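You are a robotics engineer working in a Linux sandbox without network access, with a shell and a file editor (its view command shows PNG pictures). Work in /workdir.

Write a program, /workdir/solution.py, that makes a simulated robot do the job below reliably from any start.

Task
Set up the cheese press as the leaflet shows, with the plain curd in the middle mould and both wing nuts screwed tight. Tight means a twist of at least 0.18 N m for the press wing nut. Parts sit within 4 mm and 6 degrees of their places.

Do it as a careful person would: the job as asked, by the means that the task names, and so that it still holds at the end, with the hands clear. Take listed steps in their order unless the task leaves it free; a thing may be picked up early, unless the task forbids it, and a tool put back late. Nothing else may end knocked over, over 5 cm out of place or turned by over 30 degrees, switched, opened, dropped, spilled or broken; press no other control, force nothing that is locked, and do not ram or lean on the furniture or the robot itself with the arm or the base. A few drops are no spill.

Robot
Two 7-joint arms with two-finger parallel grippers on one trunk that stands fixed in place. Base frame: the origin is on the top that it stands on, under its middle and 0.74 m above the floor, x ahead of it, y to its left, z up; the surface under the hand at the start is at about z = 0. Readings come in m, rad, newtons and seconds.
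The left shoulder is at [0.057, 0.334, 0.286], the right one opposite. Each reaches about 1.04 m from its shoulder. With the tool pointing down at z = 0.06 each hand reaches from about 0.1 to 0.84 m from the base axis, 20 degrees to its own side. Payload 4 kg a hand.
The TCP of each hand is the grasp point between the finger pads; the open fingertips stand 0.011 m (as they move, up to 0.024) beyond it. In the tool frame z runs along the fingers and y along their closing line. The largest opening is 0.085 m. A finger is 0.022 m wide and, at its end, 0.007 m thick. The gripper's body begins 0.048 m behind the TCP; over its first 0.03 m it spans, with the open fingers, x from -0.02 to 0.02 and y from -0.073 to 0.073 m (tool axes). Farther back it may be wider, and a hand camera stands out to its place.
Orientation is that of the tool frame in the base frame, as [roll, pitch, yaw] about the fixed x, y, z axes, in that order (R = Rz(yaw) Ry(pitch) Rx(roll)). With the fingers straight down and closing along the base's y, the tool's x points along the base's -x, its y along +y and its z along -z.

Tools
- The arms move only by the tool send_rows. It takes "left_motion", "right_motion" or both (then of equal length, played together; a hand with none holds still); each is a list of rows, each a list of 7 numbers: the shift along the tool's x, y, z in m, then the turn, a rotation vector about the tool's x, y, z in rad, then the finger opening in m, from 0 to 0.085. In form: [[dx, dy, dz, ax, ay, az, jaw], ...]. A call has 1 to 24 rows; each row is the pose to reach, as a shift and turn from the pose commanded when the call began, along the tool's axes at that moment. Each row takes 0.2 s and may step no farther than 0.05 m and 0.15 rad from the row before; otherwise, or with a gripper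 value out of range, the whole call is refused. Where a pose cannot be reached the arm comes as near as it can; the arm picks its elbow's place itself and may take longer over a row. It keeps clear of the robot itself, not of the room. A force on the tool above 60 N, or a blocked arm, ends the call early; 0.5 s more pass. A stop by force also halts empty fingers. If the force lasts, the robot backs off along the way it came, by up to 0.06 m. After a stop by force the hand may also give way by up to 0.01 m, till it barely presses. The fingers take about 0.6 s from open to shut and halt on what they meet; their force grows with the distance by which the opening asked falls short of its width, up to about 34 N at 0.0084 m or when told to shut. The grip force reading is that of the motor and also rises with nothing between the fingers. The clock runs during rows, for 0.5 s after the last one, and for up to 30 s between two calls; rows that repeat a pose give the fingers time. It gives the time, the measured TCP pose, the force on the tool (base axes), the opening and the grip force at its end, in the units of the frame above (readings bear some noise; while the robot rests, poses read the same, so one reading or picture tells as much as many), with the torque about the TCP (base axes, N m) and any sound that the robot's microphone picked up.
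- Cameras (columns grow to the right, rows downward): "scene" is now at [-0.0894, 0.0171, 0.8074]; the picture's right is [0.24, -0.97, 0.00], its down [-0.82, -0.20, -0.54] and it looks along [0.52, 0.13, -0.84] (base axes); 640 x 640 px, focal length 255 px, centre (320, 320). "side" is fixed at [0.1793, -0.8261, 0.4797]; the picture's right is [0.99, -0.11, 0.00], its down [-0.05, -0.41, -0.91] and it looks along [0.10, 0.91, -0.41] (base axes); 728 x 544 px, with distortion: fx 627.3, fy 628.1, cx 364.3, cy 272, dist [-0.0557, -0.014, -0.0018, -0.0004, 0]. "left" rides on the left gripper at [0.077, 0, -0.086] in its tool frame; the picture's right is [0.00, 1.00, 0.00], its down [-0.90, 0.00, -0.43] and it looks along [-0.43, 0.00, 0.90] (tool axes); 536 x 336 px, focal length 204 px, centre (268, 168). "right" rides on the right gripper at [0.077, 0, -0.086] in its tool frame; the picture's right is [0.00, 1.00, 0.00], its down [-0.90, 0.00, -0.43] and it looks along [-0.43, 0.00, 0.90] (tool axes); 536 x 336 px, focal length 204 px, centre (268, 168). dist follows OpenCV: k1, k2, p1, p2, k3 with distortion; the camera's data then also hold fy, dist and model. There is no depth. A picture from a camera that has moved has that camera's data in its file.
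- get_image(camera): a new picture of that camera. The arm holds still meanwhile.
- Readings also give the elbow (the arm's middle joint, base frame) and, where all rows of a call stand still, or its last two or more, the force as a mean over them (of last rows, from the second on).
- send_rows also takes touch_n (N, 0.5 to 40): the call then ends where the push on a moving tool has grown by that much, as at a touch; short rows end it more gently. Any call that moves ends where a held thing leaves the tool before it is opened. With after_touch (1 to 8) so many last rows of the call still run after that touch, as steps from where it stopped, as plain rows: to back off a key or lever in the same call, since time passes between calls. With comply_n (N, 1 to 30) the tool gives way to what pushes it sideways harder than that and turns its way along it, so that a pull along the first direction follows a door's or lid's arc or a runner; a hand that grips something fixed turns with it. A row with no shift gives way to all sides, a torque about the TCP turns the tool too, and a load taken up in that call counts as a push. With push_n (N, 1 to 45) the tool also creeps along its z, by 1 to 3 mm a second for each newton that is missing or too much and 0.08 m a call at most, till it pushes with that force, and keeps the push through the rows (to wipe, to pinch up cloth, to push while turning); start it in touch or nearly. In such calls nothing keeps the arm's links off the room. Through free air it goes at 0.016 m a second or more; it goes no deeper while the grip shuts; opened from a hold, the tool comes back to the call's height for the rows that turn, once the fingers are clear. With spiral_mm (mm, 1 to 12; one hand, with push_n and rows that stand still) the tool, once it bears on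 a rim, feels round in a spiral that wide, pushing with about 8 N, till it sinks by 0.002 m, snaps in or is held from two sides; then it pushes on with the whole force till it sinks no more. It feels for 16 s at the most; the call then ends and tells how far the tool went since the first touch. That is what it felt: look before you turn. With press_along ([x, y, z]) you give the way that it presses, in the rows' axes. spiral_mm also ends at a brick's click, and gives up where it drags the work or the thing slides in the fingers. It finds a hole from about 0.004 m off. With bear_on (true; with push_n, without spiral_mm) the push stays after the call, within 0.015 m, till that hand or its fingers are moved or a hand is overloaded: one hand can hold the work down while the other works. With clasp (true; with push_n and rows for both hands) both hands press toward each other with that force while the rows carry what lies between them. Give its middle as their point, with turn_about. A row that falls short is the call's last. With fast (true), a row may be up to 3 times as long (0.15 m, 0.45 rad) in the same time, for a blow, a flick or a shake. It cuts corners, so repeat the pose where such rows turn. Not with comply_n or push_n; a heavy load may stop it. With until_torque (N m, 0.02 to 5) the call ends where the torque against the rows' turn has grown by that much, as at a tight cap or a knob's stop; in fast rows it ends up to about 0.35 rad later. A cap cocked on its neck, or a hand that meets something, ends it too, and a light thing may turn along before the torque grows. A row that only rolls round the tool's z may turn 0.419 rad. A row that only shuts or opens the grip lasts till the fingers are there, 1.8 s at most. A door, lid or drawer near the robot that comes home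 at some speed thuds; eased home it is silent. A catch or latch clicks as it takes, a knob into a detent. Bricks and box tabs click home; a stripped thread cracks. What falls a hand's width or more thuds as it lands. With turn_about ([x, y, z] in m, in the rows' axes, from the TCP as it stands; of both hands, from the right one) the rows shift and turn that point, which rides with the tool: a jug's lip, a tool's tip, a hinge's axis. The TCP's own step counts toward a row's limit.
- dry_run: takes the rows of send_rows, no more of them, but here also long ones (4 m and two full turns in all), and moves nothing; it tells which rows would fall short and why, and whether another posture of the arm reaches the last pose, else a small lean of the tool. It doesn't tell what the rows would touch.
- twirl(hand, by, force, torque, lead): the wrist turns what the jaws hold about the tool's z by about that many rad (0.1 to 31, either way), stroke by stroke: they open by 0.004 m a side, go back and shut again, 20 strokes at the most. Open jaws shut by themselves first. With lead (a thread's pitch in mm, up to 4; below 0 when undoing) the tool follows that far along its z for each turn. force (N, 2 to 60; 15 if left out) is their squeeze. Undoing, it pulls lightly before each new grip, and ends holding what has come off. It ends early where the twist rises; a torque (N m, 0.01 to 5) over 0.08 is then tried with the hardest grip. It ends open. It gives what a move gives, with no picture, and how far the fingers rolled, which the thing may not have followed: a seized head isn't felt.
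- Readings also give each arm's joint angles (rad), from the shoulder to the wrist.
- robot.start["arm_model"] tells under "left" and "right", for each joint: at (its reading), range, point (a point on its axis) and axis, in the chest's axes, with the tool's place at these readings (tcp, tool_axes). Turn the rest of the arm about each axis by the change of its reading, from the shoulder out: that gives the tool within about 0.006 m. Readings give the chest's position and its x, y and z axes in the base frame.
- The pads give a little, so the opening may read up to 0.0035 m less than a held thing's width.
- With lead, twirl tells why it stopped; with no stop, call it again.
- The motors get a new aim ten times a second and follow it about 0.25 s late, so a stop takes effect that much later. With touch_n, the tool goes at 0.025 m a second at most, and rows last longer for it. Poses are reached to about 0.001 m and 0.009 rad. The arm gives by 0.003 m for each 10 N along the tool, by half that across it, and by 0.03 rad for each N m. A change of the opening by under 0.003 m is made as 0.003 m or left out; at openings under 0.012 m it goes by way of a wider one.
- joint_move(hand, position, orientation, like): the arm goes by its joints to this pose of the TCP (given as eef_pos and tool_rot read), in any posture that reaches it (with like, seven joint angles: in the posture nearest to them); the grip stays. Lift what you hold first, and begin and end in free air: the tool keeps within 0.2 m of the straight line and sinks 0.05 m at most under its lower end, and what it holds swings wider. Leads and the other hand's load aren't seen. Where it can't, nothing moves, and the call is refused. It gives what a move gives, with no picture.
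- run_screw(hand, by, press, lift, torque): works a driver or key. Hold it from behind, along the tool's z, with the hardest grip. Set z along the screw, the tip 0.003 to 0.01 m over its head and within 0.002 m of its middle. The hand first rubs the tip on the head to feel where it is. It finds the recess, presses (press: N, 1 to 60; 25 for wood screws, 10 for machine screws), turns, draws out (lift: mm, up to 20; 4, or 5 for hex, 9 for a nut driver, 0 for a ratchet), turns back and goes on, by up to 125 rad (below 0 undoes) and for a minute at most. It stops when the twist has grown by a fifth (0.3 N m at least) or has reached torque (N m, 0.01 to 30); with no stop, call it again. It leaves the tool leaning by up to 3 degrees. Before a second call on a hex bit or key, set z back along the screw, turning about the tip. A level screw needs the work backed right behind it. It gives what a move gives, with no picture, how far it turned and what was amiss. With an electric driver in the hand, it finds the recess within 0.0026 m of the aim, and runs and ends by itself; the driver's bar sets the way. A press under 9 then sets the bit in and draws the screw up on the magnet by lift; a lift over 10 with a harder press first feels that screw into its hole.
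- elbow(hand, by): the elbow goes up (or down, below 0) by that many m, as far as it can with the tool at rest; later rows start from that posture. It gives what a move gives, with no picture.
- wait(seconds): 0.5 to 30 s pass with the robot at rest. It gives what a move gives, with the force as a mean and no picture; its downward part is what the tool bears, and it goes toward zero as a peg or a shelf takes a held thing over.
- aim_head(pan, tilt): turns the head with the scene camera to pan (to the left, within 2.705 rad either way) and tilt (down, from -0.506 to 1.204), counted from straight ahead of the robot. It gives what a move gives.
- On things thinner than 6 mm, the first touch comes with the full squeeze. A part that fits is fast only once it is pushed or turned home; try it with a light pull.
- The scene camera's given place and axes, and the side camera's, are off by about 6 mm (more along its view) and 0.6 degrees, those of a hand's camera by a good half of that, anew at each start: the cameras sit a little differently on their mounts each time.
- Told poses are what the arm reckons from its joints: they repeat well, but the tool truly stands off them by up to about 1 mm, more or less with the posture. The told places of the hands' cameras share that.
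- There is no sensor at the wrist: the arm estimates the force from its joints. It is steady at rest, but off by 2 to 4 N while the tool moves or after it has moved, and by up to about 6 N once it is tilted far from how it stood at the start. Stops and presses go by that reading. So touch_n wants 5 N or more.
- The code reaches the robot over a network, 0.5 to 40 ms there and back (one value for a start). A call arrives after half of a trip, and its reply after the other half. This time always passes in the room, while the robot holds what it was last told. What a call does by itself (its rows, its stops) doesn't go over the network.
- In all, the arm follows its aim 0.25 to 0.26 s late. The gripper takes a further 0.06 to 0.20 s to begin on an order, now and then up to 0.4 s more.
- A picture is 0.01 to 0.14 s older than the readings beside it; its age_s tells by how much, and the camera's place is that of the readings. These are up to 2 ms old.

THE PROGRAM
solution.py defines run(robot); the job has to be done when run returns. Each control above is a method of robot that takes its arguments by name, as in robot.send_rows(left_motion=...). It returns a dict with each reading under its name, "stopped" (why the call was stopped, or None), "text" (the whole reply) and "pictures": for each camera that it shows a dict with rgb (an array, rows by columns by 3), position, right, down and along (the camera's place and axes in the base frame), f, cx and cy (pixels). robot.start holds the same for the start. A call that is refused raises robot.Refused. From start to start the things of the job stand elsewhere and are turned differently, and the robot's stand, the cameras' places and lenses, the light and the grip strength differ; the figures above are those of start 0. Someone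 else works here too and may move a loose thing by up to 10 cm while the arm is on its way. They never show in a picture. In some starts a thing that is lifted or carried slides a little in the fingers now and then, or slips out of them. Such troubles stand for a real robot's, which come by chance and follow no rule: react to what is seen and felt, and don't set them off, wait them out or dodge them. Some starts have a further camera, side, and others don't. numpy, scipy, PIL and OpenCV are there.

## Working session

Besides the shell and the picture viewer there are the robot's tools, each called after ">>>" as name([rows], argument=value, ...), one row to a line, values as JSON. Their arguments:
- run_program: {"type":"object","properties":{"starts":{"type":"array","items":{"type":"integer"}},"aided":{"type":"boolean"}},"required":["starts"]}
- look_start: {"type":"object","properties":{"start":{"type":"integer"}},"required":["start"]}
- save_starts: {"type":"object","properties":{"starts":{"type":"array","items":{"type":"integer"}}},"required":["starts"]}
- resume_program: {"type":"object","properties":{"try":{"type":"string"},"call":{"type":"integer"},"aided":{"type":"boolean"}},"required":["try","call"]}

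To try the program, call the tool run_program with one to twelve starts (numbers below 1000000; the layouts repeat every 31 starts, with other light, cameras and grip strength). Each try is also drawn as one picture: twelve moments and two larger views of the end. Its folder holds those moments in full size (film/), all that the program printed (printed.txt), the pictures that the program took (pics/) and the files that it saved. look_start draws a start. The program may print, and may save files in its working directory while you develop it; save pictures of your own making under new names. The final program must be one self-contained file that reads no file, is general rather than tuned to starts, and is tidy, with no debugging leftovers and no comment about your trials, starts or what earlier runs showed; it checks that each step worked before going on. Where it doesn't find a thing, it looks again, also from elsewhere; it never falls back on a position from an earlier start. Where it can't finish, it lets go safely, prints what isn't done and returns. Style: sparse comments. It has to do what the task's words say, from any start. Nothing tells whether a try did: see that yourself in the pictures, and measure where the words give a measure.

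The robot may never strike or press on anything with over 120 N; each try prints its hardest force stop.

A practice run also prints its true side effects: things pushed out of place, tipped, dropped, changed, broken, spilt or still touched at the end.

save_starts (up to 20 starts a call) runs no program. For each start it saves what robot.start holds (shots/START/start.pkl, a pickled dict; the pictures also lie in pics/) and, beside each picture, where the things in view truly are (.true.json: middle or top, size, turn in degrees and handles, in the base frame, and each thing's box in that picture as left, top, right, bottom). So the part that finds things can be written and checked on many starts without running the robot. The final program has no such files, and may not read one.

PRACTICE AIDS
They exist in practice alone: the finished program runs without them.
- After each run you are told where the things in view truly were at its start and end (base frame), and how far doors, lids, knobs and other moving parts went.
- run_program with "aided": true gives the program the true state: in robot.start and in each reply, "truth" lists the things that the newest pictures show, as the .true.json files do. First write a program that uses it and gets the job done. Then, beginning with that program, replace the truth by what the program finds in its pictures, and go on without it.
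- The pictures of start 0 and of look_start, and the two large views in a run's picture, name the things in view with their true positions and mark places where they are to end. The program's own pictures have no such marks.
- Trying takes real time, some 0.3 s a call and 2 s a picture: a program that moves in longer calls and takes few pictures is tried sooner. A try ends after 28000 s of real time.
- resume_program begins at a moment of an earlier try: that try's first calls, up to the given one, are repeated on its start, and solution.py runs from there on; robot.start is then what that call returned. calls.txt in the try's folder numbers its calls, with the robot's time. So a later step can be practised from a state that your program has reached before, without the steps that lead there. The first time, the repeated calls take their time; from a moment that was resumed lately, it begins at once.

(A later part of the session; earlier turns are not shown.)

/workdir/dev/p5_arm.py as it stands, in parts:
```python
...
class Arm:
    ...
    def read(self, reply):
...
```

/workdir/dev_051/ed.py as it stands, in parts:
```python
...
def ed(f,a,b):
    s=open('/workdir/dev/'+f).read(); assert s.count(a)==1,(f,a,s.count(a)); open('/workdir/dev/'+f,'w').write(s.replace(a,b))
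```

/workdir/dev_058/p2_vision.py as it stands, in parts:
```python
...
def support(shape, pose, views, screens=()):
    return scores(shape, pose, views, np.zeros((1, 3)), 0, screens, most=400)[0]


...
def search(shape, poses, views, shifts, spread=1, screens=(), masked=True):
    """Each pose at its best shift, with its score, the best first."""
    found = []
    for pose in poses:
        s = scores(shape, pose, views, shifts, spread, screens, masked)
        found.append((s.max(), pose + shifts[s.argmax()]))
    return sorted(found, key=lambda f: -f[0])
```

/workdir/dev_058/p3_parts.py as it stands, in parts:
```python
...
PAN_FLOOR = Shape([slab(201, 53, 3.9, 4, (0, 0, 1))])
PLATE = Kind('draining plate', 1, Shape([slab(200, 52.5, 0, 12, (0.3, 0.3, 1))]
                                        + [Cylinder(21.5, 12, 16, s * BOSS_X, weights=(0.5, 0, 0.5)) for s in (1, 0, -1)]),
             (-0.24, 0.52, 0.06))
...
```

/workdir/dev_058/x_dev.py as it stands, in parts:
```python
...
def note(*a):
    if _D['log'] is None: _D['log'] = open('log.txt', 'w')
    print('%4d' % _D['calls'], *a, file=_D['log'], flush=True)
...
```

```bash
cd /workdir; grep -v "steady\|settle\|coarse" $(ls -d runs/*_start3057 | tail -1)/log.txt | cut -c1-190 | head -70
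```

```text
 512 == wooden bar [  0.    0.  101.5]
 513    short [-167.9  849.  -124.8] [  0.07   0.14 -69.98] [ 0.33 -0.56  0.34] [ 1.36  0.85 -0.12  0.85  0.09  1.45 -0.93]
 514   TROUBLE the right hand fell short [(0.085, 0.1), (0.085, 0.1)]
 521   foot 0.72 0.72 [-0.53 -0.55  0.  ] 0.00
 521   mould [0. 0. 0.] 0.86 0.86
 521   mould [-1.25  0.    2.  ] 0.88 0.88
 521   mould [0. 0. 2.] 0.88 0.88
 521   plan right cost 99.9 lean 30 [0.14 0.3  0.03] [ 0.89  1.74  0.16 -1.01]
 522   dry left hand would fall short: row 5, 6, 7, 8, 9, 10, 11 (row 5: joint 6, 7 at its end (1 is at the shoulder); short by 0.009 m and 0.611 rad; another posture of the arm reaches the 
 524   dry right hand would fall short: row 6, 7 (row 6: the arm would meet the other arm; short by 0.142 m and 0.0 rad; another posture of the arm reaches the last pose)
 525   dry left hand would fall short: row 5, 6, 7, 8, 9, 10, 11, 12 (row 5: the arm would meet the robot's body; short by 0.004 m and 0.419 rad; another posture of the arm reaches the last 
 526   dry left hand would fall short: row 5, 6, 7, 8, 9, 10, 11, 12 (row 5: the arm would meet the robot's body; short by 0.003 m and 0.297 rad; another posture of the arm reaches the last 
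 527   dry left hand would fall short: row 4, 5 (row 4: the arm would meet the robot's body; short by 0.181 m and 0.0 rad; another posture of the arm reaches the last pose)
 528   dry right hand would fall short: row 6, 7 (row 6: the arm would meet the other arm; short by 0.153 m and 0.0 rad; another posture of the arm reaches the last pose)
 529   shift cost 20.3 ('right', array([-89.,  -0.,   3.]), '15', array([0.33, 0.25, 0.03]), '15')
 535   seen wooden bar 0.98 moved [ 0.8   0.42 -0.06] z 0.0 tilt 0.1
 535   there 0.87 support 0.94
 536   dry right hand would fall short: row 3, 4 (row 3: the arm would meet the other arm; short by 0.141 m and 0.0 rad; another posture of the arm reaches the last pose)
 538   dry left hand would fall short: row 5, 6, 7, 8, 9 (row 5: the arm would meet the robot's body; short by 0.034 m and 2.723 rad; another posture of the arm reaches the last pose)
 539   dry left hand would fall short: row 5, 6, 7, 8, 9, 10, 11, 12, 13, 14, 15, 16, 17, 18 (row 5: the arm would meet the robot's body; short by 0.004 m and 0.419 rad; another posture of t
 540   dry left hand would fall short: row 7, 8, 9, 10 (row 7: joint 4 at its end (1 is at the shoulder); short by 0.016 m and 0.524 rad; another posture of the arm reaches the last pose)
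 541   dry right hand would fall short: row 6, 7 (row 6: the arm would meet the other arm; short by 0.151 m and 0.0 rad; another posture of the arm reaches the last pose)
 542   dry left hand would fall short: row 4, 5, 6, 7, 8, 9, 10, 11 (row 4: the arm would meet the robot's body; short by 0.022 m and 0.663 rad; another posture of the arm reaches the last p
 543   shift cost 21.1 ('right', array([-88.,   0.,   3.]), '15', array([0.33, 0.26, 0.03]), '15')
 549   there 0.87 support 0.94
 551   grip 30.0 [ 0.84 -0.53 -0.33] F 23.8 jaw 21.0
 558   set down [0.33 0.35 0.02]
 561   plan left cost 6.1 lean 15 [0.33 0.33 0.04] [0.62 2.38 0.27 1.65]
 567   seen wooden bar 0.99 moved [0.57 0.36 0.12] z 8.9 tilt 0.3
 567   there 0.90 support 0.94
 572   there 0.88 support 0.94
 574   grip 30.0 [ 0.12 -0.14  0.11] F 23.6 jaw 21.0
 579   in hand 0.92 0.92 [-0.6   0.13 -0.   -0.2 ] [-0.57  0.13 -0.09 -0.25] w 30.0
 582   in hand 0.91 0.91 [-0.52  0.15  0.1  -0.26] [-0.4   0.15  0.31 -0.35] w 30.0
 585   in hand 0.92 0.92 [-0.51  0.14  0.14 -0.26] [-0.45  0.09  0.17 -0.34] w 30.0
 585   seat [ 0.23  0.05 -0.03] 0.05 support [0.64 0.69 0.72]
 594   enter False [ 0.04 -0.36 51.04] depth 59.0 release 0.0 [ 0.5 -1.2 -2.5]
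 598   down [-0.36 -0.16  0.64] [ 1.2 -2.3 -0.7]
 606   placed [-0.04 -0.28  0.95] yaw -0.03 tilt 1.3 judge 0.77
 606 == spring [128.    0.  115.5]
 606 end t 873.3
```

```bash
cd /workdir; cat > mkfinal <<'E'
#!/bin/bash
cd /workdir; cat dev/p1_geom.py dev/p15_grip.py dev/p2_vision.py dev/p3_parts.py dev/p4_find.py dev/p5_arm.py dev/p6_job.py | grep -v '#D$' > solution.py
python -m py_compile solution.py && wc -l solution.py
E
chmod +x mkfinal; ./mkfinal; cat > /tmp/w/lint.py <<'E'
import ast,re,builtins,collections
src=open('/workdir/solution.py').read(); tree=ast.parse(src)
print('long lines',[(i+1,len(l)) for i,l in enumerate(src.split('\n')) if len(l)>140])
print('debug words',[(i+1,l.strip()[:60]) for i,l in enumerate(src.split('\n')) if re.search(r'\b(note|snap|checkpoint|count_picture|traceback|pickle|open)\(|#D|traceback',l)])
loads=collections.Counter(n.id for n in ast.walk(tree) if isinstance(n,ast.Name) and isinstance(n.ctx,ast.Load))
attrs=collections.Counter(n.attr for n in ast.walk(tree) if isinstance(n,ast.Attribute) and isinstance(n.ctx,ast.Load))
glob=set(dir(builtins))
for n in tree.body:
    names=[]
    if isinstance(n,(ast.FunctionDef,ast.ClassDef)): names=[n.name]
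    elif isinstance(n,ast.Assign): names=[m.id for t in n.targets for m in ast.walk(t) if isinstance(m,ast.Name)]
    elif isinstance(n,(ast.Import,ast.ImportFrom)): names=[(a.asname or a.name) for a in n.names]
    glob|=set(names)
    for m in names:
        if not loads[m] and m!='run': print('unused global',m)
for n in ast.walk(tree):
    if isinstance(n,ast.ClassDef):
        for f in n.body:
            if isinstance(f,ast.FunctionDef) and not f.name.startswith('__') and not attrs[f.name]: print('unused method',n.name,f.name)
for a in {n.attr for n in ast.walk(tree) if isinstance(n,ast.Attribute) and isinstance(n.ctx,ast.Store)}:
    if not attrs[a]: print('unused attr',a)
def top(n):
    for c in ast.iter_child_nodes(n):
        if isinstance(c,ast.FunctionDef): yield c
        elif isinstance(c,ast.ClassDef): yield from top(c)
for f in top(tree):
    st={m.id for m in ast.walk(f) if isinstance(m,ast.Name) and isinstance(m.ctx,ast.Store)}|{a.arg for m in ast.walk(f) if isinstance(m,ast.arguments) for a in m.args+m.kwonlyargs+[x for x in (m.vararg,m.kwarg) if x]}|{m.name for m in ast.walk(f) if isinstance(m,(ast.ExceptHandler,ast.FunctionDef)) and m.name and m is not f}
    ld={m.id for m in ast.walk(f) if isinstance(m,ast.Name) and isinstance(m.ctx,ast.Load)}
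    u=st-ld-{'_','self'}
    if u: print('unused local',f.name,u)
    if ld-st-glob: print('UNDEFINED',f.name,ld-st-glob)
E
python /tmp/w/lint.py; sed -n 1,200p solution.py
```

```text
2078 solution.py
long lines [(603, 141), (606, 141), (745, 141)]
debug words []
unused local outline {'eye', 'gap'}
unused local lying {'yaw'}
unused local insist {'trouble'}
"""Assembles the cheese press: pan, plate, moulds, curds, followers, bars, springs, washers and wing nuts."""
import contextlib
import copy
import functools
import itertools

import cv2
import numpy as np
from scipy.spatial.transform import Rotation

MM = 1e-3
DEG = np.pi / 180
X, Y, Z = np.eye(3)


class Trouble(Exception):
    """A step didn't work."""


class Short(Trouble):
    """The arm can't get there."""


class Slip(Trouble):
    """The part is no longer in the fingers."""


# ---------------------------------------------------------------- poses

def unit(v):
    return v / np.linalg.norm(v, axis=-1, keepdims=True)


def turn(vector):
    return cv2.Rodrigues(np.asarray(vector, float))[0]


def turn_of(R):
    return Rotation.from_matrix(R).as_rotvec()


def turn_onto(a, b):
    axis = np.cross(a, b)
    size = np.linalg.norm(axis)
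    return turn(axis / size * np.arctan2(size, a @ b)) if size > 1e-9 else turn(X * np.pi * (a @ b < 0))


def wrap(angle, period=2 * np.pi):
    return (angle + period / 2) % period - period / 2


class Pose:
    def __init__(self, p=(0, 0, 0), R=np.eye(3)):
        self.p, self.R = np.array(p, float), np.array(R, float)

    def __call__(self, points):
        return np.asarray(points) @ self.R.T + self.p

    def __mul__(self, other):
        return Pose(self(other.p), self.R @ other.R)

    def __add__(self, shift):
        return Pose(self.p + shift, self.R)

    @property
    def inv(self):
        return Pose(-self.p @ self.R, self.R.T)

    @property
    def yaw(self):
        return np.arctan2(self.R[1, 0], self.R[0, 0])

    @property
    def tilt(self):
        return np.arccos(np.clip(self.R[2, 2], -1, 1))

    def turned(self, vector, about=None):
        about = self.p if about is None else about
        R = turn(vector)
        return Pose(about + R @ (self.p - about), R @ self.R)


# ---------------------------------------------------------------- shapes (given in mm)

def segment(a, b, gap):
    n = max(2, int(np.linalg.norm(b - a) / gap))
    return a + (b - a) * ((np.arange(n) + 0.5) / n)[:, None], np.tile(unit(b - a), (n, 1))


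class Cylinder:
    """Upright cylinder; weights are those of its lower rim, its sides and its upper rim."""

    def __init__(self, r, z0, z1, x=0, y=0, weights=(1, 1, 1)):
        self.r, self.z0, self.z1, self.axis = r * MM, z0 * MM, z1 * MM, np.array([x, y, 0]) * MM
        self.weights = weights
        self.spokes = self.ring(24)
        self.normals = np.vstack([self.spokes, -Z, Z])
        self.offsets = np.r_[self.spokes @ self.axis + self.r * np.cos(np.pi / 24), -self.z0, self.z1]
        self.corners = np.vstack([self.axis + self.r * self.ring(12) + z * Z for z in (self.z0, self.z1)])

    @staticmethod
    def ring(n):
        a = np.arange(n) * 2 * np.pi / n
        return np.stack([np.cos(a), np.sin(a), 0 * a], 1)

    def edges(self, gap):
        ring = self.ring(max(20, int(2 * np.pi * self.r / gap)))
        return [(self.axis + self.r * ring + z * Z, np.cross(Z, ring), w)
                for z, w in ((self.z0, self.weights[0]), (self.z1, self.weights[2])) if w]

    def outline(self, eye, gap):
        d = (eye - self.axis)[:2]
        if not self.weights[1] or np.linalg.norm(d) < 1.5 * self.r:
            return []
        angles = np.arctan2(d[1], d[0]) + np.array([1, -1]) * np.arccos(self.r / np.linalg.norm(d))
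        feet = [self.axis + self.r * np.array([np.cos(a), np.sin(a), 0]) for a in angles]
        return [(*segment(f + self.z0 * Z, f + self.z1 * Z, gap), self.weights[1]) for f in feet]


class Prism:
    """Convex polygon swept along a vector; weights are those of the first face, the sides and the last face."""

    def __init__(self, polygon, sweep, weights=(1, 1, 1)):
        self.polygon, self.sweep, self.weights = np.array(polygon, float) * MM, np.array(sweep, float) * MM, weights
        self.corners = np.vstack([self.polygon, self.polygon + self.sweep])
        sides = unit(np.cross(np.roll(self.polygon, -1, 0) - self.polygon, self.sweep))
        sides *= np.sign(np.sum(sides * (self.polygon - self.polygon.mean(0)), 1))[:, None]
        self.normals = np.vstack([sides, unit(self.sweep), -unit(self.sweep)])
        self.offsets = (self.corners @ self.normals.T).max(0)

    def edges(self, gap):
        lines = []
        for a, b in zip(self.polygon, np.roll(self.polygon, -1, 0)):
            lines += zip((a, a, a + self.sweep), (b, a + self.sweep, b + self.sweep), self.weights)
        return [(*segment(a, b, gap), w) for a, b, w in lines if w]

    def outline(self, eye, gap):
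        return []


def box(x0, x1, y0, y1, z0, z1, weights=(1, 1, 1)):
    return Prism([(x0, y0, z0), (x1, y0, z0), (x1, y1, z0), (x0, y1, z0)], (0, 0, z1 - z0), weights)


def slab(length, width, z0, z1, weights=(1, 1, 1)):
    return box(-length / 2, length / 2, -width / 2, width / 2, z0, z1, weights)


def depth_in(body, points):
    return (body.offsets - points @ body.normals.T).min(-1)


def crossing(body, points, rays, grow):
    """Where rays from the points enter and leave a convex body."""
    room = body.offsets + grow - points @ body.normals.T
    rate = rays @ body.normals.T
    t = room / np.where(np.abs(rate) < 1e-9, 1e-9, rate)
    return np.where(rate <= -1e-9, t, 0).max(1).clip(0), np.where(rate > -1e-9, t, 1).min(1)


class Shape:
    """Convex solids less convex hollows, with sample points on their edges."""

    def __init__(self, solids, hollows=(), gap=2.0):
        self.solids, self.hollows, self.gap = solids, list(hollows), gap * MM
        self.corners = np.vstack([s.corners for s in solids])
        self.middle = (self.corners.min(0) + self.corners.max(0)) / 2
        self.size = np.ptp(self.corners, axis=0)
        self.fixed = [e for body in solids + self.hollows for e in body.edges(self.gap)]
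        core = self.middle + self.size * np.random.default_rng(0).uniform(-0.5, 0.5, (4000, 3))
        self.core = core[self.holds(core)][:200]

    def hides(self, points, eye):
        rays, hidden = eye - points, np.zeros(len(points), bool)
        gaps = [crossing(h, points, rays, 0.25 * MM) for h in self.hollows]
        for solid in self.solids:
            a, b = crossing(solid, points, rays, -0.15 * MM)
            hit = b > a
            for c, d in gaps:
                hit &= (a < c) | (b > d)
            hidden |= hit
        return hidden

    def edges(self, eye):
        """Points, tangents and weights of the edges that an eye in the shape's frame sees."""
        parts = self.fixed + [e for s in self.solids for e in s.outline(eye, self.gap)]
        points, tangents = (np.vstack([part[i] for part in parts]) for i in (0, 1))
        weights = np.concatenate([np.full(len(p), w, float) for p, _, w in parts])
        seen = ~self.hides(points, eye)
        return points[seen], tangents[seen], weights[seen]

    def holds(self, points, margin=0.0):
        inside = np.any([depth_in(s, points) > -margin for s in self.solids], 0)
        for hollow in self.hollows:
            inside &= depth_in(hollow, points) < margin
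        return inside


# ---------------------------------------------------------------- the gripper (tool frame)
```

```bash
cd /workdir; sed -n 51,95p dev/p3_parts.py;  sed -n '1,79p;143,300p' dev/p4_find.py
```

```text
PAN = Kind('whey pan', 1, Shape([slab(210, 62, 0, 11, (0.3, 0.3, 1))]
                                + [box(s * 105, s * 143, -15, 15, 0, 8, (0.3, 0.3, 1)) for s in (1, -1)],
                                [slab(205, 57, 4, 11, (0.2, 0, 0.3))] + rod_holes(5, 8)), STEEL)
PAN_FLOOR = Shape([slab(201, 53, 3.9, 4, (0, 0, 1))])
PLATE = Kind('draining plate', 1, Shape([slab(200, 52.5, 0, 12, (0.3, 0.3, 1))]
                                        + [Cylinder(21.5, 12, 16, s * BOSS_X, weights=(0.5, 0, 0.5)) for s in (1, 0, -1)]),
             (-0.24, 0.52, 0.06))
MOULD = Kind('mould', 3, ring(26, 22.75, 43.1, (0.5, 1, 1), 2), (0.18, 0.09, 0.54), ON_SIDE)
CHILLI = Kind('chilli curd', 1, CURD, (0.51, -0.29, 0.28), ON_SIDE)
PLAIN = Kind('plain curd', 1, CURD, (0.26, -0.06, 0.4), ON_SIDE)
HERB = Kind('herb curd', 1, CURD, (0.12, -0.20, 0.38), ON_SIDE)
FOLLOWER = Kind('follower', 3, Shape([Cylinder(21.85, 0, 11.2, weights=(0.5, 1, 1)), Cylinder(9.75, 11.2, 31.3, weights=(0.3, 1, 1))]),
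                (0.46, -0.31, 0.19), [(120, 0), (180, 0)])
WOOD_BAR = Kind('wooden bar', 1, bar(30, 14), (0.44, -0.26, 0.31))
RED_BAR = Kind('red bar', 1, bar(24, 8), (1.0, 0.14, 0.0))
SPRING = Kind('spring', 2, ring(8.05, 5.2, 24, (0.5, 1, 1), 1), STEEL, ON_SIDE)
COILS = Shape(SPRING.shape.solids + [Cylinder(8.05, z, z + 4, weights=(0.8, 0, 0.8)) for z in (2, 10, 18)], SPRING.shape.hollows, 1)
WASHER = Kind('washer', 2, ring(12, 4.45, 2.6, (0.3, 0.3, 1), 1), (0.45, -0.69, -0.09), ON_SIDE)
NUT = Kind('wing nut', 2, Shape([Cylinder(7.2, 0, 10.7, weights=(0.5, 0.5, 1)), wing(1), wing(-1)],
                                [Cylinder(4.1, -1, 10.7, weights=(0, 0, 1))], 1), STEEL, [(90, 17), (90, -17), (132, 0), (180, 0)])
KINDS = [FOOT, PAN, PLATE, WOOD_BAR, RED_BAR, MOULD, CHILLI, PLAIN, HERB, FOLLOWER, WASHER, SPRING, NUT]

CURDS, SMALL_STEEL = (CHILLI, PLAIN, HERB), (SPRING, NUT)

# The width between the pads, then the ways to hold it, best first: the lean of the tool (degrees), the height of the
# fingertips over the part's underside and their distance from its middle toward the camera (mm).
HOLDS = {PAN: (62, [(25, 1.2, 15), (15, 1.2, 24)]),
         PLATE: (52.5, [(0, 6, 0), (15, 4.5, 0), (-15, 4.5, 0), (0, 6, 28), (15, 4.5, 28)]),
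         MOULD: (52, [(15, 20, 0), (0, 22, 0), (-20, 20, 0), (30, 20, 0)]),
         FOLLOWER: (20, [(15, 15, 0), (0, 16, 0), (-20, 15, 0), (30, 15, 0)]),
         SPRING: (16.5, [(20, 7, 0), (0, 10.5, 0), (-20, 7, 0), (35, 6, 0)]),
         WASHER: (24, [(0, -1.5, 0), (15, -4, 0), (-15, -4, 0), (0, 0.6, 0)]),
         NUT: (15, [(0, 1.5, 0)])}
HOLDS.update({curd: (42, [(0, 13, 0), (15, 11, 0), (-15, 11, 0), (30, 9, 0)]) for curd in CURDS})
HOLDS.update({kind: (width, [(lean, z, aside) for z in (low, 1.2) for lean, aside in ((15, 24), (30, 8), (0, 36))])
              for kind, width, low in ((WOOD_BAR, 30, -3), (RED_BAR, 24, -5))})

# For parts that are only moved or stood up: the width between the pads, the height of the grip and its places along the part.
SHIFT_HOLDS = {kind: (HOLDS[kind][0], kind.height / 2, [0]) for kind in HOLDS}
SHIFT_HOLDS.update({PAN: (62, 5.5, [0, 40, -40]), PLATE: (52.5, 8, [0, 35, -35, 70, -70]), RED_BAR: (24, 4, [0, 40, -40]),
                    WOOD_BAR: (30, 7, [0, 45, -45, 90, -90]), FOLLOWER: (44, 6, [0]), SPRING: (16.5, 16, [0]),
                    NUT: (3.5, 14.5, [18.5, -18.5])})
WING_TIPS = (39, 14, [0])

# For parts that are turned over: the width between the pads and their distance from the middle.


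# ---------------------------------------------------------------- finding the parts

CELL, CORNER, CELLS = 0.002, np.array([-0.08, -0.72]), (720, 350)
HEIGHTS = np.array([0, 4, 8, 13, 18]) * MM


class Thing:
    def __init__(self, kind, pose, score=0.0):
        self.kind, self.shape, self.pose, self.score = kind, kind.shape, pose, score
        self.inspected, self.misses, self.drags, self.seat = False, 0, 0, None

    @property
    def middle(self):
        return self.pose(self.shape.middle)

    def distance(self, points):
        local = self.pose.inv(points)
        local = local[np.all(np.abs(local - self.shape.middle) < self.shape.size / 2 + 0.03, 1)]
        return min(-depth_in(s, local).max() for s in self.shape.solids) if len(local) else 0.03

    def enters(self, other, margin):
        return any(np.mean(a.shape.holds((a.pose.inv * b.pose)(b.shape.core), margin)) > 0.25 for a, b in ((self, other), (other, self)))

    def overlaps(self, other):
        reach = max(0.016, *(0.4 * min(t.shape.size[:2]) for t in (self, other)))
        return self.enters(other, 2 * MM) or np.linalg.norm((self.middle - other.middle)[:2]) < reach


def board_white(views):
    """The commonest tint ahead of the robot is the green board's; by it a camera's colour cast is taken out."""
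    spots = lattice(1000, 15) * (0.11, 0.36, 0) + (0.36, 0, BOARD_TOP)
    tints = np.vstack([(v.tint + v.white)[v.cells(v.project(spots[v.sees(spots)]))] for v in views])
    white = np.median(tints, 0)
    for reach in (0.14, 0.1, 0.07, 0.05):
        white = np.median(tints[np.linalg.norm(tints[:, :2] - white[:2], axis=1) < reach], 0)
    return white


def likeness(tints, tint):
    spread = 0.06 + 0.13 * np.linalg.norm(tint[:2])
    return np.exp(-0.5 * np.sum(((tints - tint) / (spread, spread, 0.7)) ** 2, -1)).astype(np.float32)


def chart(views, images, z):
    """The images laid on the level z and blended, each counting most right under its camera."""
    xs, ys = (CORNER[i] + CELL * np.arange(CELLS[1 - i], dtype=np.float32) for i in (0, 1))
    total, weight = 0, 1e-7
    for view, image in zip(views, images):
        lens = np.array([[view.f, 0, view.centre[0]], [0, view.f, view.centre[1]], [0, 0, 1]])
        H = lens @ view.pose.R.T @ np.stack([CELL * Y, CELL * X, np.r_[CORNER, z] - view.pose.p], 1)
        laid, free = (cv2.warpPerspective(m.astype(np.float32), H, CELLS, flags=cv2.INTER_LINEAR | cv2.WARP_INVERSE_MAP)
                      for m in (image, view.free))
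        x, y, height = view.pose.p - z * Z
        w = (free > 0.99) * (1 + ((xs[:, None] - x) ** 2 + (ys - y) ** 2) / height ** 2) ** -4 / height ** 2
        total, weight = total + w * laid, weight + w
    return (total / (weight + 0.02)).astype(np.float32)


def footprint(shape, yaw):
    """A filter that likes the shape's colour under it and not round it."""
    half = int(np.hypot(*shape.size[:2]) / 2 / CELL) + 6
    ticks = np.arange(-half, half + 1) * CELL
    points = np.stack(np.broadcast_arrays(ticks[:, None], ticks, 0), -1) @ turn(yaw * Z)
    under = np.any([shape.holds(points + z * Z) for z in (1 * MM, 3 * MM)], 0).astype(np.uint8)
    near, far = (cv2.dilate(under, np.ones((n, n))) for n in (5, 11))
    return (under / under.sum() - 0.7 * (far - near) / (far - near).sum()).astype(np.float32)


def cells_of(points):
    return ((points[..., 1::-1] - CORNER[::-1]) / CELL).round().astype(np.int32)


def lookup(plan, points):
    j, i = cells_of(points).clip(0, np.array(CELLS) - 1).T
    return plan[i, j]



def standing(kind, yaw):
    if kind.long:
        return [turn((yaw + a * DEG) * Z) for a in (-3, -1.5, 0, 1.5, 3)]
    return [turn((yaw + a * DEG) * Z) for a in range(0, 1 if kind.round else 180, 15)]


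def leaning(kind, yaw):
    if kind.long:
        return [turn(yaw * Z) @ turn(a * DEG * axis) for axis, size in ((X, 20), (Y, 3), (Y, 7), (Y, 11)) for a in (size, -size)]
    return [turn(18 * DEG * axis) @ R for axis in Cylinder.ring(6 if kind.round else 4) for R in standing(kind, yaw)]


def lying(kind, yaw):
    return [turn(a * DEG * Z) @ turn(tilt * DEG * X) @ turn(spin * DEG * Z) for tilt, spin in kind.falls
            for a in range(0, 1 if tilt == 180 and kind.round else 180 if tilt == 180 or kind.two_way else 360, 20)]


def judge(kind, pose, views, screens=()):
    """How well edges and colours agree with a part at this pose."""
    tints, glitter = [], []
    for view in views:
        points = pose(kind.shape.core)
        for other, where in screens:
            points = points[~other.hides(where.inv(points), where.inv(view.pose.p))]
        cells = view.cells(view.project(points[view.sees(points)]))
        tints, glitter = tints + list(view.tint[cells]), glitter + list(view.glitter[cells])
    if len(tints) < 25:
        return 0.0
    colour = likeness(np.array(tints), kind.tint).mean() + 0.1 * (kind is WASHER)
    if kind in SMALL_STEEL:
        colour = (colour + 0.3) * min(1, np.mean(glitter) / 0.38) ** 3
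    return support(kind.looks(pose), pose, views, screens) * colour ** 0.5


def ends_show(kind, pose, views, screens=()):
    """Whether a long part matches better at this pose than a little farther along itself."""
    at, *beside = scores(kind.shape, pose, views, np.outer([0, 0.007, -0.007], pose.R[:, 0]), 0, screens, most=400)
    return not kind.long or at > max(beside) + 0.035


def upturned(kind, pose, views, screens):
    """The pose upside down, if it is the plain underside of the pan or the plate that shows."""
    if kind in END_HOLDS:
        other = pose * Pose(Z * kind.shape.solids[0].corners[:, 2].max(), turn(np.pi * X))
        other = fit(kind.shape, other, views, 1, 0.5, (2, 1.5, 1.25), screens)
        a, b = (support(kind.shape, p, views, screens) for p in (pose, other))
        if b > max(0.7, 1.38 * a) if kind is PLATE else b > 0.6 and all(support(PAN_FLOOR, pose, [v], screens) < 0.5 for v in views):
            return other
    return None


def merit(thing, views, screens, room):
    """Ranks rival readings of one place by how well they match and by how much they explain."""
    kind, shape, pose = thing.kind, thing.shape, thing.pose
    if kind not in SMALL_STEEL:
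        return thing.score * sum(v.edges(shape, v.pose.inv * pose, screens)[3].sum() for v in views) ** 0.6
    corners = pose(shape.corners)
    gap = corners[:, 2].min() - np.median(room.level(corners))
    detail = sum((v.response(0)[:, v.silhouette(shape, pose, 1) & (v.free > 0)].max(0) / 255 - 0.3).clip(0).sum() for v in views)
    return support(kind.looks(pose), pose, views, screens) * detail ** 0.6 / np.hypot(1, gap / (7 * MM))


def lookalikes(kind, among):
    """From afar a spring and a wing nut may be taken for each other."""
    return [k for k in SMALL_STEEL if k in among] if kind in SMALL_STEEL else [kind]


def nearest(views, spot):
    return sorted((v for v in views if v.sees(spot)), key=lambda v: np.linalg.norm(v.pose.p - spot))[:4]


def locate(kinds, place, yaw, views, room, reach=9, screens=(), heights=HEIGHTS):
    """The kind and the pose, standing, leaning or lying near this place, that explain most in the pictures."""
    spot = np.r_[place[:2], max(0.02, place[2])]
    views, found = nearest(views, spot), [(0, Thing(kinds[0], Pose(spot)))]
    if not views:
        return found[0][1]
    step = np.linalg.norm(views[0].pose.p - spot) / views[0].f * 1.6 / MM
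    shifts = np.vstack([lattice(reach, step) + (z - max(heights)) * Z for z in heights])

    def rival(kind, pose, bonus, twist):
        pose = fit(kind.shape, pose, views, 3, (twist, twist, 6), (2, 1.5, 1.25), screens)
        thing = Thing(kind, pose, bonus * judge(kind, pose, views, screens))
        return merit(thing, views, screens, room) * (bonus if kind in SMALL_STEEL else 1), thing, bonus, twist
    ways = (standing, 1.1, 0.3), (leaning, 1 if kinds[0].long else 0.93, 6), (lying, 1, 6)
    for kind, (turns, *rating) in itertools.product(kinds, ways):
        shape = kind.shape
        poses = [Pose(np.r_[(place - R @ shape.middle)[:2], max(heights) - (shape.corners @ R.T)[:, 2].min()], R) for R in turns(kind, yaw)]
        best = search(kind.looks(poses[0]), poses, views, shifts, 1, screens) if poses else []
        found += [rival(kind, pose, *rating) for _, pose in best[:2 + (kind in SMALL_STEEL)]]
    _, thing, *rating = max(found, key=lambda f: f[0])
    if rating and thing.kind.long:  # it looks much the same when shifted along itself
        along = thing.pose.R[:, 0]
        poses = [thing.pose + along * 0.033 * k for k in (-4, -3, -2, -1, 0, 1, 2, 3, 4)]
        found += [rival(thing.kind, pose, *rating) for _, pose in search(thing.shape, poses, views, lattice(17, 1, [along]), 1, screens)[:2]]
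    return max(found, key=lambda f: f[0])[1]


def detect(wanted, views, others, room, strictness=1):
    """Looks for the wanted kinds (one entry a piece) clear of the other things; the large ones come first."""
    wanted, found = list(wanted), []
    for group in ([FOOT], [PAN, PLATE, WOOD_BAR, RED_BAR], [MOULD, *CURDS, FOLLOWER, WASHER], lookalikes(NUT, wanted)[:1]):
        views = [v.apart_from(others + found) for v in views] if set(group) & set(SMALL_STEEL) else views
        hopes = [locate(lookalikes(kind, wanted), place, yaw, views, room) for kind in group if kind in wanted
                 for place, yaw in seeds(kind, views, others + found, room)]
        for thing in sorted(hopes, key=lambda t: -t.score):
            sure = thing.score > strictness * {WASHER: 0.17, SPRING: 0.25, NUT: 0.25}.get(thing.kind, 0.36)
            if sure and thing.kind in wanted and lookup(room.open, thing.middle) and not any(map(thing.overlaps, others + found)):
                wanted.remove(thing.kind)
                found.append(thing)
    return found


def retrace(lost, views, others, room):
    """Looks for a part round the place where it left the fingers, also on top of other things."""
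    kind, place = lost.kind, lost.middle * (1, 1, 0)
    column = np.vstack([lattice(60, 20) + place + z * Z for z in np.arange(0.01, 0.17, 0.02)])
    others = [t for t in others if t.distance(column) < 0.029]
    top = max([BOARD_TOP] + [t.pose(t.shape.solids[0].corners)[:, 2].max() for t in others])
    screens, layers = [(t.shape, t.pose) for t in others], [np.arange(0, top + 0.012, 0.005)] + [HEIGHTS] * (kind in SMALL_STEEL)
    hopes = [locate([kind], place + shift, lost.pose.yaw + angle * DEG, views, room, 14, screens, heights)
             for heights in layers for shift in lattice(28, 28) for angle in (range(-32, 33, 8) if kind.long else [0])]
    for thing in hopes:  # the edges of the steel pan can pass for a small steel part
        thing.score += 0.12 * (kind in SMALL_STEEL and room.level(thing.middle) < 2 * BOARD_TOP)
    hopes = [t for t in hopes if t.score > 0.42 and not room.buries(t.pose(t.shape.core))]
    hopes = [t for t in hopes if not any(t.overlaps(o) if o.shape is t.shape else t.enters(o, -4 * MM) for o in others)]
    return sorted(hopes, key=lambda t: t.score)[-1:]


def calibrate(views, foot):
    """A hand camera's mount, from the finger pads and the foot in its pictures."""
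    pads = [Shape([pad(views[0].jaw, side)], gap=1) for side in (1, -1)]
    rough = [View(v.picture, Pose(), v.jaw, CAMERA) for v in views]
    shifts = lattice(10, 1, (X, Y, Z))
    mount = CAMERA + -shifts[sum(scores(p, Pose(), rough, shifts, 1, masked=False) for p in pads).argmax()]
    for view in views:
        view.set_mount(mount)
    foot = locate([FOOT], foot.p, foot.yaw, views, None, 15).pose
    foot = Pose(foot.p, turn(foot.yaw * Z))

    def sights(x):
        eye = nudge(mount.inv, x, np.zeros(3))
        moved = nudge(foot, np.r_[x[6:9], 0, 0, x[9]], np.zeros(3))
        return ([(v, p, eye, (), False) for v in views for p in pads]
                + [(v, FOOT.shape, eye * v.tool.inv * moved + x[10 + 3 * k:13 + 3 * k], (), True) for k, v in enumerate(views)])
    sigma = [2 * MM] * 3 + [0.6 * DEG] * 3 + [4 * MM] * 3 + [DEG] + [0.08 * MM] * 3 * len(views)
    return nudge(mount.inv, solve(sights, sigma, (3, 2.5, 2, 1.5, 1.25)), np.zeros(3)).inv
```

```bash
cd /workdir && python /tmp/w/lint.py; cat mkfinal; sed -n '598,608p;742,747p' solution.py; grep -n "def insist" -A40 dev/p6_job.py; grep -n "def upturned" -A30 dev/*.py | head -60
```

```text
long lines [(603, 141), (606, 141), (745, 141)]
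debug words []
unused local outline {'gap', 'eye'}
unused local lying {'yaw'}
unused local insist {'trouble'}
#!/bin/bash
cd /workdir; cat dev/p1_geom.py dev/p15_grip.py dev/p2_vision.py dev/p3_parts.py dev/p4_find.py dev/p5_arm.py dev/p6_job.py | grep -v '#D$' > solution.py
python -m py_compile solution.py && wc -l solution.py
        outline = np.c_[outline[:, ::-1] * CELL + CORNER, np.zeros(4)]
        self.board, self.back = Prism(outline / MM, Z * BOARD_TOP / MM), np.sort(outline[:, 0])[2:].mean()
        middle = outline[:, 1].mean() / MM
        self.leaflet = Prism([(self.back / MM + x, middle - 230, z) for x, z in ((8, 0), (200, 0), (200, 280), (140, 280))], Y * 460)
        self.foot, self.stands = None, [Cylinder(50, 0, 300), Cylinder(48, 0, 300, 60, 330), Cylinder(48, 0, 300, 60, -330)]
        red = chart(views, [v.tint[..., 0] - v.tint[..., 2].clip(-9, 0) * 0.1 + v.tint[..., 1].clip(-9, 0) > 0.6 for v in views], 0.02) > 0.5
        cloth = cv2.morphologyEx(red.astype(np.uint8), cv2.MORPH_CLOSE, np.ones((5, 5)))
        cloth = cv2.morphologyEx(cloth, cv2.MORPH_OPEN, cv2.getStructuringElement(cv2.MORPH_ELLIPSE, (25, 25)))
        self.off_cloth = (cv2.distanceTransform(1 - cloth, cv2.DIST_L2, 3).clip(0, 99) - cv2.distanceTransform(cloth, cv2.DIST_L2, 3)) * CELL
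        bare = cv2.fillConvexPoly(np.ones_like(cloth), cells_of(outline), 0)
        self.open = ((self.off_cloth > 0.008) & (cv2.distanceTransform(bare, cv2.DIST_L2, 3) * CELL < 0.21)).astype(np.uint8)
    if rating and thing.kind.long:  # it looks much the same when shifted along itself
        along = thing.pose.R[:, 0]
        poses = [thing.pose + along * 0.033 * k for k in (-4, -3, -2, -1, 0, 1, 2, 3, 4)]
        found += [rival(thing.kind, pose, *rating) for _, pose in search(thing.shape, poses, views, lattice(17, 1, [along]), 1, screens)[:2]]
    return max(found, key=lambda f: f[0])[1]

991:    def insist(self, step, what, tries=24):
992-        for _ in range(tries):
993-            try:
994-                result = step()
995-                if result:
996-                    return result
997-            except (Trouble, ValueError) as trouble:
998-                if isinstance(trouble, ValueError): note(traceback.format_exc())  #D
999-                note('  TROUBLE', trouble, [(a.width, a.squeeze) for a in self.arms])  #D
1000-                for arm in self.arms:
1001-                    for at_once in (False, False, False, True):
1002-                        with contextlib.suppress(Trouble):
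1003-                            self.recover(arm, at_once)
1004-                            break
1005-                if self.searches > 4:
1006-                    break
1007-        raise Trouble(what)
1008-
1009-    # ------------------------------------------------------------ the wing nuts
1010-
1011-    def start_thread(self, arm, tool):
1012-        """Turns the held nut on the rod's end; returns whether a light pull shows that the thread has it."""
1013-        arm.feel(tool + Z * -0.005, 0.005, 5)
1014-        note('  on rod', (arm.tool.p - tool.p) / MM, 'tool tilt %.1f nut tilt %.1f' % (180 - arm.tool.tilt / DEG, (arm.tool * arm.grip).tilt / DEG))  #D
1015-        arm.roll(np.clip(2.2 - arm.side * arm.joints[6], 0.2, 3.05), 0.14, (arm.aim * arm.grip).p, push_n=5)
1016-        note('  turned', (arm.tool.p - tool.p) / MM, arm.force, arm.joints[6], arm.width)  #D
1017-        return arm.held_down()
1018-
1019-    def find_nut(self, arm, nut, tool):
1020-        """Measures a nut on its rod from above the tool pose; returns whether it is there."""
1021-        if arm.tool.p[2] < 0.21:
1022-            arm.rise(0.025)
1023-        views, screens = self.look_closely(arm, tool, nut.pose.p[2] + NUT.height), self.screens(nut)
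1024-        poses = [Pose(nut.pose.p, turn((nut.pose.yaw + a * DEG) * Z)) for a in range(-84, 90, 6)]
1025-        shifts = np.vstack([lattice(2, 1) + Z * z * MM for z in (-3, -1.5, 0, 1.5, 3)])
1026-        pose = fit(NUT.shape, search(NUT.shape, poses, views, shifts, 1, screens)[0][1], views, 1, (0.1, 0.1, 4), screens=screens)
1027-        note('  nut', (pose.p - nut.pose.p) / MM, 'z %.1f' % ((pose.p[2] - self.foot.pose.p[2]) / MM), 'yaw %.0f' % (wrap(pose.yaw - nut.pose.yaw) / DEG), 'judge %.2f' % judge(NUT, pose, views, screens))  #D
1028-        snap('nut', views, [(NUT.shape, pose)])  #D
1029-        seen = judge(NUT, pose, views, screens) > 0.2
1030-        if seen:
1031-            nut.pose = Pose((pose.p + nut.pose.p) / 2, turn(pose.yaw * Z))
dev/p4_find.py:184:def upturned(kind, pose, views, screens):
dev/p4_find.py-185-    """The pose upside down, if it is the plain underside of the pan or the plate that shows."""
dev/p4_find.py-186-    if kind in END_HOLDS:
dev/p4_find.py-187-        other = pose * Pose(Z * kind.shape.solids[0].corners[:, 2].max(), turn(np.pi * X))
dev/p4_find.py-188-        other = fit(kind.shape, other, views, 1, 0.5, (2, 1.5, 1.25), screens)
dev/p4_find.py-189-        a, b = (support(kind.shape, p, views, screens) for p in (pose, other))
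dev/p4_find.py-190-        if b > max(0.7, 1.38 * a) if kind is PLATE else b > 0.6 and all(support(PAN_FLOOR, pose, [v], screens) < 0.5 for v in views):
dev/p4_find.py-191-            return other
dev/p4_find.py-192-    return None
dev/p4_find.py-193-
dev/p4_find.py-194-
dev/p4_find.py-195-def merit(thing, views, screens, room):
dev/p4_find.py-196-    """Ranks rival readings of one place by how well they match and by how much they explain."""
dev/p4_find.py-197-    kind, shape, pose = thing.kind, thing.shape, thing.pose
dev/p4_find.py-198-    if kind not in SMALL_STEEL:
dev/p4_find.py-199-        return thing.score * sum(v.edges(shape, v.pose.inv * pose, screens)[3].sum() for v in views) ** 0.6
dev/p4_find.py-200-    corners = pose(shape.corners)
dev/p4_find.py-201-    gap = corners[:, 2].min() - np.median(room.level(corners))
dev/p4_find.py-202-    detail = sum((v.response(0)[:, v.silhouette(shape, pose, 1) & (v.free > 0)].max(0) / 255 - 0.3).clip(0).sum() for v in views)
dev/p4_find.py-203-    return support(kind.looks(pose), pose, views, screens) * detail ** 0.6 / np.hypot(1, gap / (7 * MM))
dev/p4_find.py-204-
dev/p4_find.py-205-
dev/p4_find.py-206-def lookalikes(kind, among):
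dev/p4_find.py-207-    """From afar a spring and a wing nut may be taken for each other."""
dev/p4_find.py-208-    return [k for k in SMALL_STEEL if k in among] if kind in SMALL_STEEL else [kind]
dev/p4_find.py-209-
dev/p4_find.py-210-
dev/p4_find.py-211-def nearest(views, spot):
dev/p4_find.py-212-    return sorted((v for v in views if v.sees(spot)), key=lambda v: np.linalg.norm(v.pose.p - spot))[:4]
dev/p4_find.py-213-
dev/p4_find.py-214-
--
dev/x_flip.py:5:def upturned(kind, pose, views, screens):
dev/x_flip.py-6-    if kind in END_HOLDS and not FORCE:
dev/x_flip.py-7-        other = fit(kind.shape, pose * Pose(Z * kind.shape.solids[0].corners[:, 2].max(), turn(np.pi * X)), views, 1, 0.5, (2, 1.5, 1.25), screens)
dev/x_flip.py-8-        note('  face %.2f/%.2f' % tuple(support(kind.shape, p, views, screens) for p in (other, pose)))
dev/x_flip.py-9-    return pose * Pose(Z * kind.height, turn(np.pi * X)) if FORCE else _upturned(kind, pose, views, screens)
dev/x_flip.py-10-_try = Job.try_seat
dev/x_flip.py-11-DONE = []
dev/x_flip.py-12-def try_seat(job, seat):
dev/x_flip.py-13-    if seat.kind is MOULD: raise SystemExit
dev/x_flip.py-14-    if seat.kind not in DONE:
dev/x_flip.py-15-        DONE.append(seat.kind)
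dev/x_flip.py-16-        while job.upset: job.review(job.upset)
dev/x_flip.py-17-        note('######## forced flip')
dev/x_flip.py-18-        FORCE.append(1)
dev/x_flip.py-19-        try: return job.turn_over(job.choose(seat))
dev/x_flip.py-20-        finally: FORCE.clear(); note('######## end of forced flip')
dev/x_flip.py-21-    return _try(job, seat)
dev/x_flip.py-22-Job.try_seat = try_seat
```

```bash
cd /workdir && cat dev/ed.py; cat dev/x_dev.py | head -30; cat > /tmp/w/e1.py <<'EOF'
from dev.ed import ed
ed('p4_find.py','''        a, b = (support(kind.shape, p, views, screens) for p in (pose, other))
        if b > max(0.7, 1.38 * a) if kind is PLATE else b > 0.6 and all(support(PAN_FLOOR, pose, [v], screens) < 0.5 for v in views):
            return other
''','''        upright, inverted = (support(kind.shape, p, views, screens) for p in (pose, other))
        if kind is PLATE and inverted > max(0.7, 1.38 * upright):
            return other
        if kind is not PLATE and inverted > 0.6 and all(support(PAN_FLOOR, pose, [v], screens) < 0.5 for v in views):
            return other
''')
ed('p6_job.py','''            except (Trouble, ValueError) as trouble:
                if isinstance(trouble, ValueError): note(traceback.format_exc())  #D
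''','''            except (Trouble, ValueError):
                trouble = __import__('sys').exc_info()[1]  #D
                if isinstance(trouble, ValueError): note(traceback.format_exc())  #D
''')
EOF
./py /tmp/w/e1.py; grep -n "red = chart(views" dev/p*.py;  grep -n "self.off_cloth = " dev/p*.py; grep -n "found += \[rival" dev/p*.py
```

```text
import sys
def ed(f,a,b):
    s=open('/workdir/dev/'+f).read(); assert s.count(a)==1,(f,a,s.count(a)); open('/workdir/dev/'+f,'w').write(s.replace(a,b))


import pickle, time, traceback, gzip
RESUME = None
_T0, _CAP = time.time(), 8400
np.set_printoptions(precision=2, suppress=True, linewidth=250)
_D = dict(n=0, snaps=[], log=None, calls=0, t=0)
def note(*a):
    if _D['log'] is None: _D['log'] = open('log.txt', 'w')
    print('%4d' % _D['calls'], *a, file=_D['log'], flush=True)
def count_picture():
    _D['n'] += 1
    return _D['n'] - 1
def _shape(s):
    for k in KINDS:
        if k.shape is s: return k.name
    return [(type(b).__name__, b.__dict__) for b in s.solids]
def snap(name, views, items):
    for v in views:
        _D['snaps'].append(dict(name=name, call=_D['calls'], n=v.picture['n'], tool=(v.tool.p, v.tool.R), cam=(v.pose.p, v.pose.R), jaw=v.jaw, white=v.white,
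                                items=[(_shape(s), p.p, p.R) for s, p in items]))
def checkpoint(job, goal=None):
    th = lambda t: (t.kind.name, t.pose.p, t.pose.R, t.score)
    pp = lambda p: None if p is None else (p.p, p.R)
    room = {k: v for k, v in job.room.__dict__.items() if k in ('back', 'off_cloth', 'open', 'spots')}
    room['off_cloth'] = room['off_cloth'].astype(np.float16)
    bodies = dict(board=job.room.board.__dict__, leaflet=job.room.leaflet.__dict__, stands=[b.__dict__ for b in job.room.stands])
    d = dict(loose=[th(t) for t in job.loose], fitted=[th(t) for t in job.fitted], room=room, bodies=bodies, goal=pp(goal), turners=[a.name for a in job.turners],
             arms=[(pp(a.mount), a.white, a.jaw, job.loose.index(a.held) if a.held else None, pp(a.grip)) for a in job.arms])
    gzip.open('state%d.pkl' % _D['calls'], 'wb').write(pickle.dumps(d))
dev/p4_find.py:96:        red = chart(views, [v.tint[..., 0] - v.tint[..., 2].clip(-9, 0) * 0.1 + v.tint[..., 1].clip(-9, 0) > 0.6 for v in views], 0.02) > 0.5
dev/p4_find.py:99:        self.off_cloth = (cv2.distanceTransform(1 - cloth, cv2.DIST_L2, 3).clip(0, 99) - cv2.distanceTransform(cloth, cv2.DIST_L2, 3)) * CELL
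dev/p4_find.py:235:        found += [rival(kind, pose, *rating) for _, pose in best[:2 + (kind in SMALL_STEEL)]]
dev/p4_find.py:240:        found += [rival(thing.kind, pose, *rating) for _, pose in search(thing.shape, poses, views, lattice(17, 1, [along]), 1, screens)[:2]]
```

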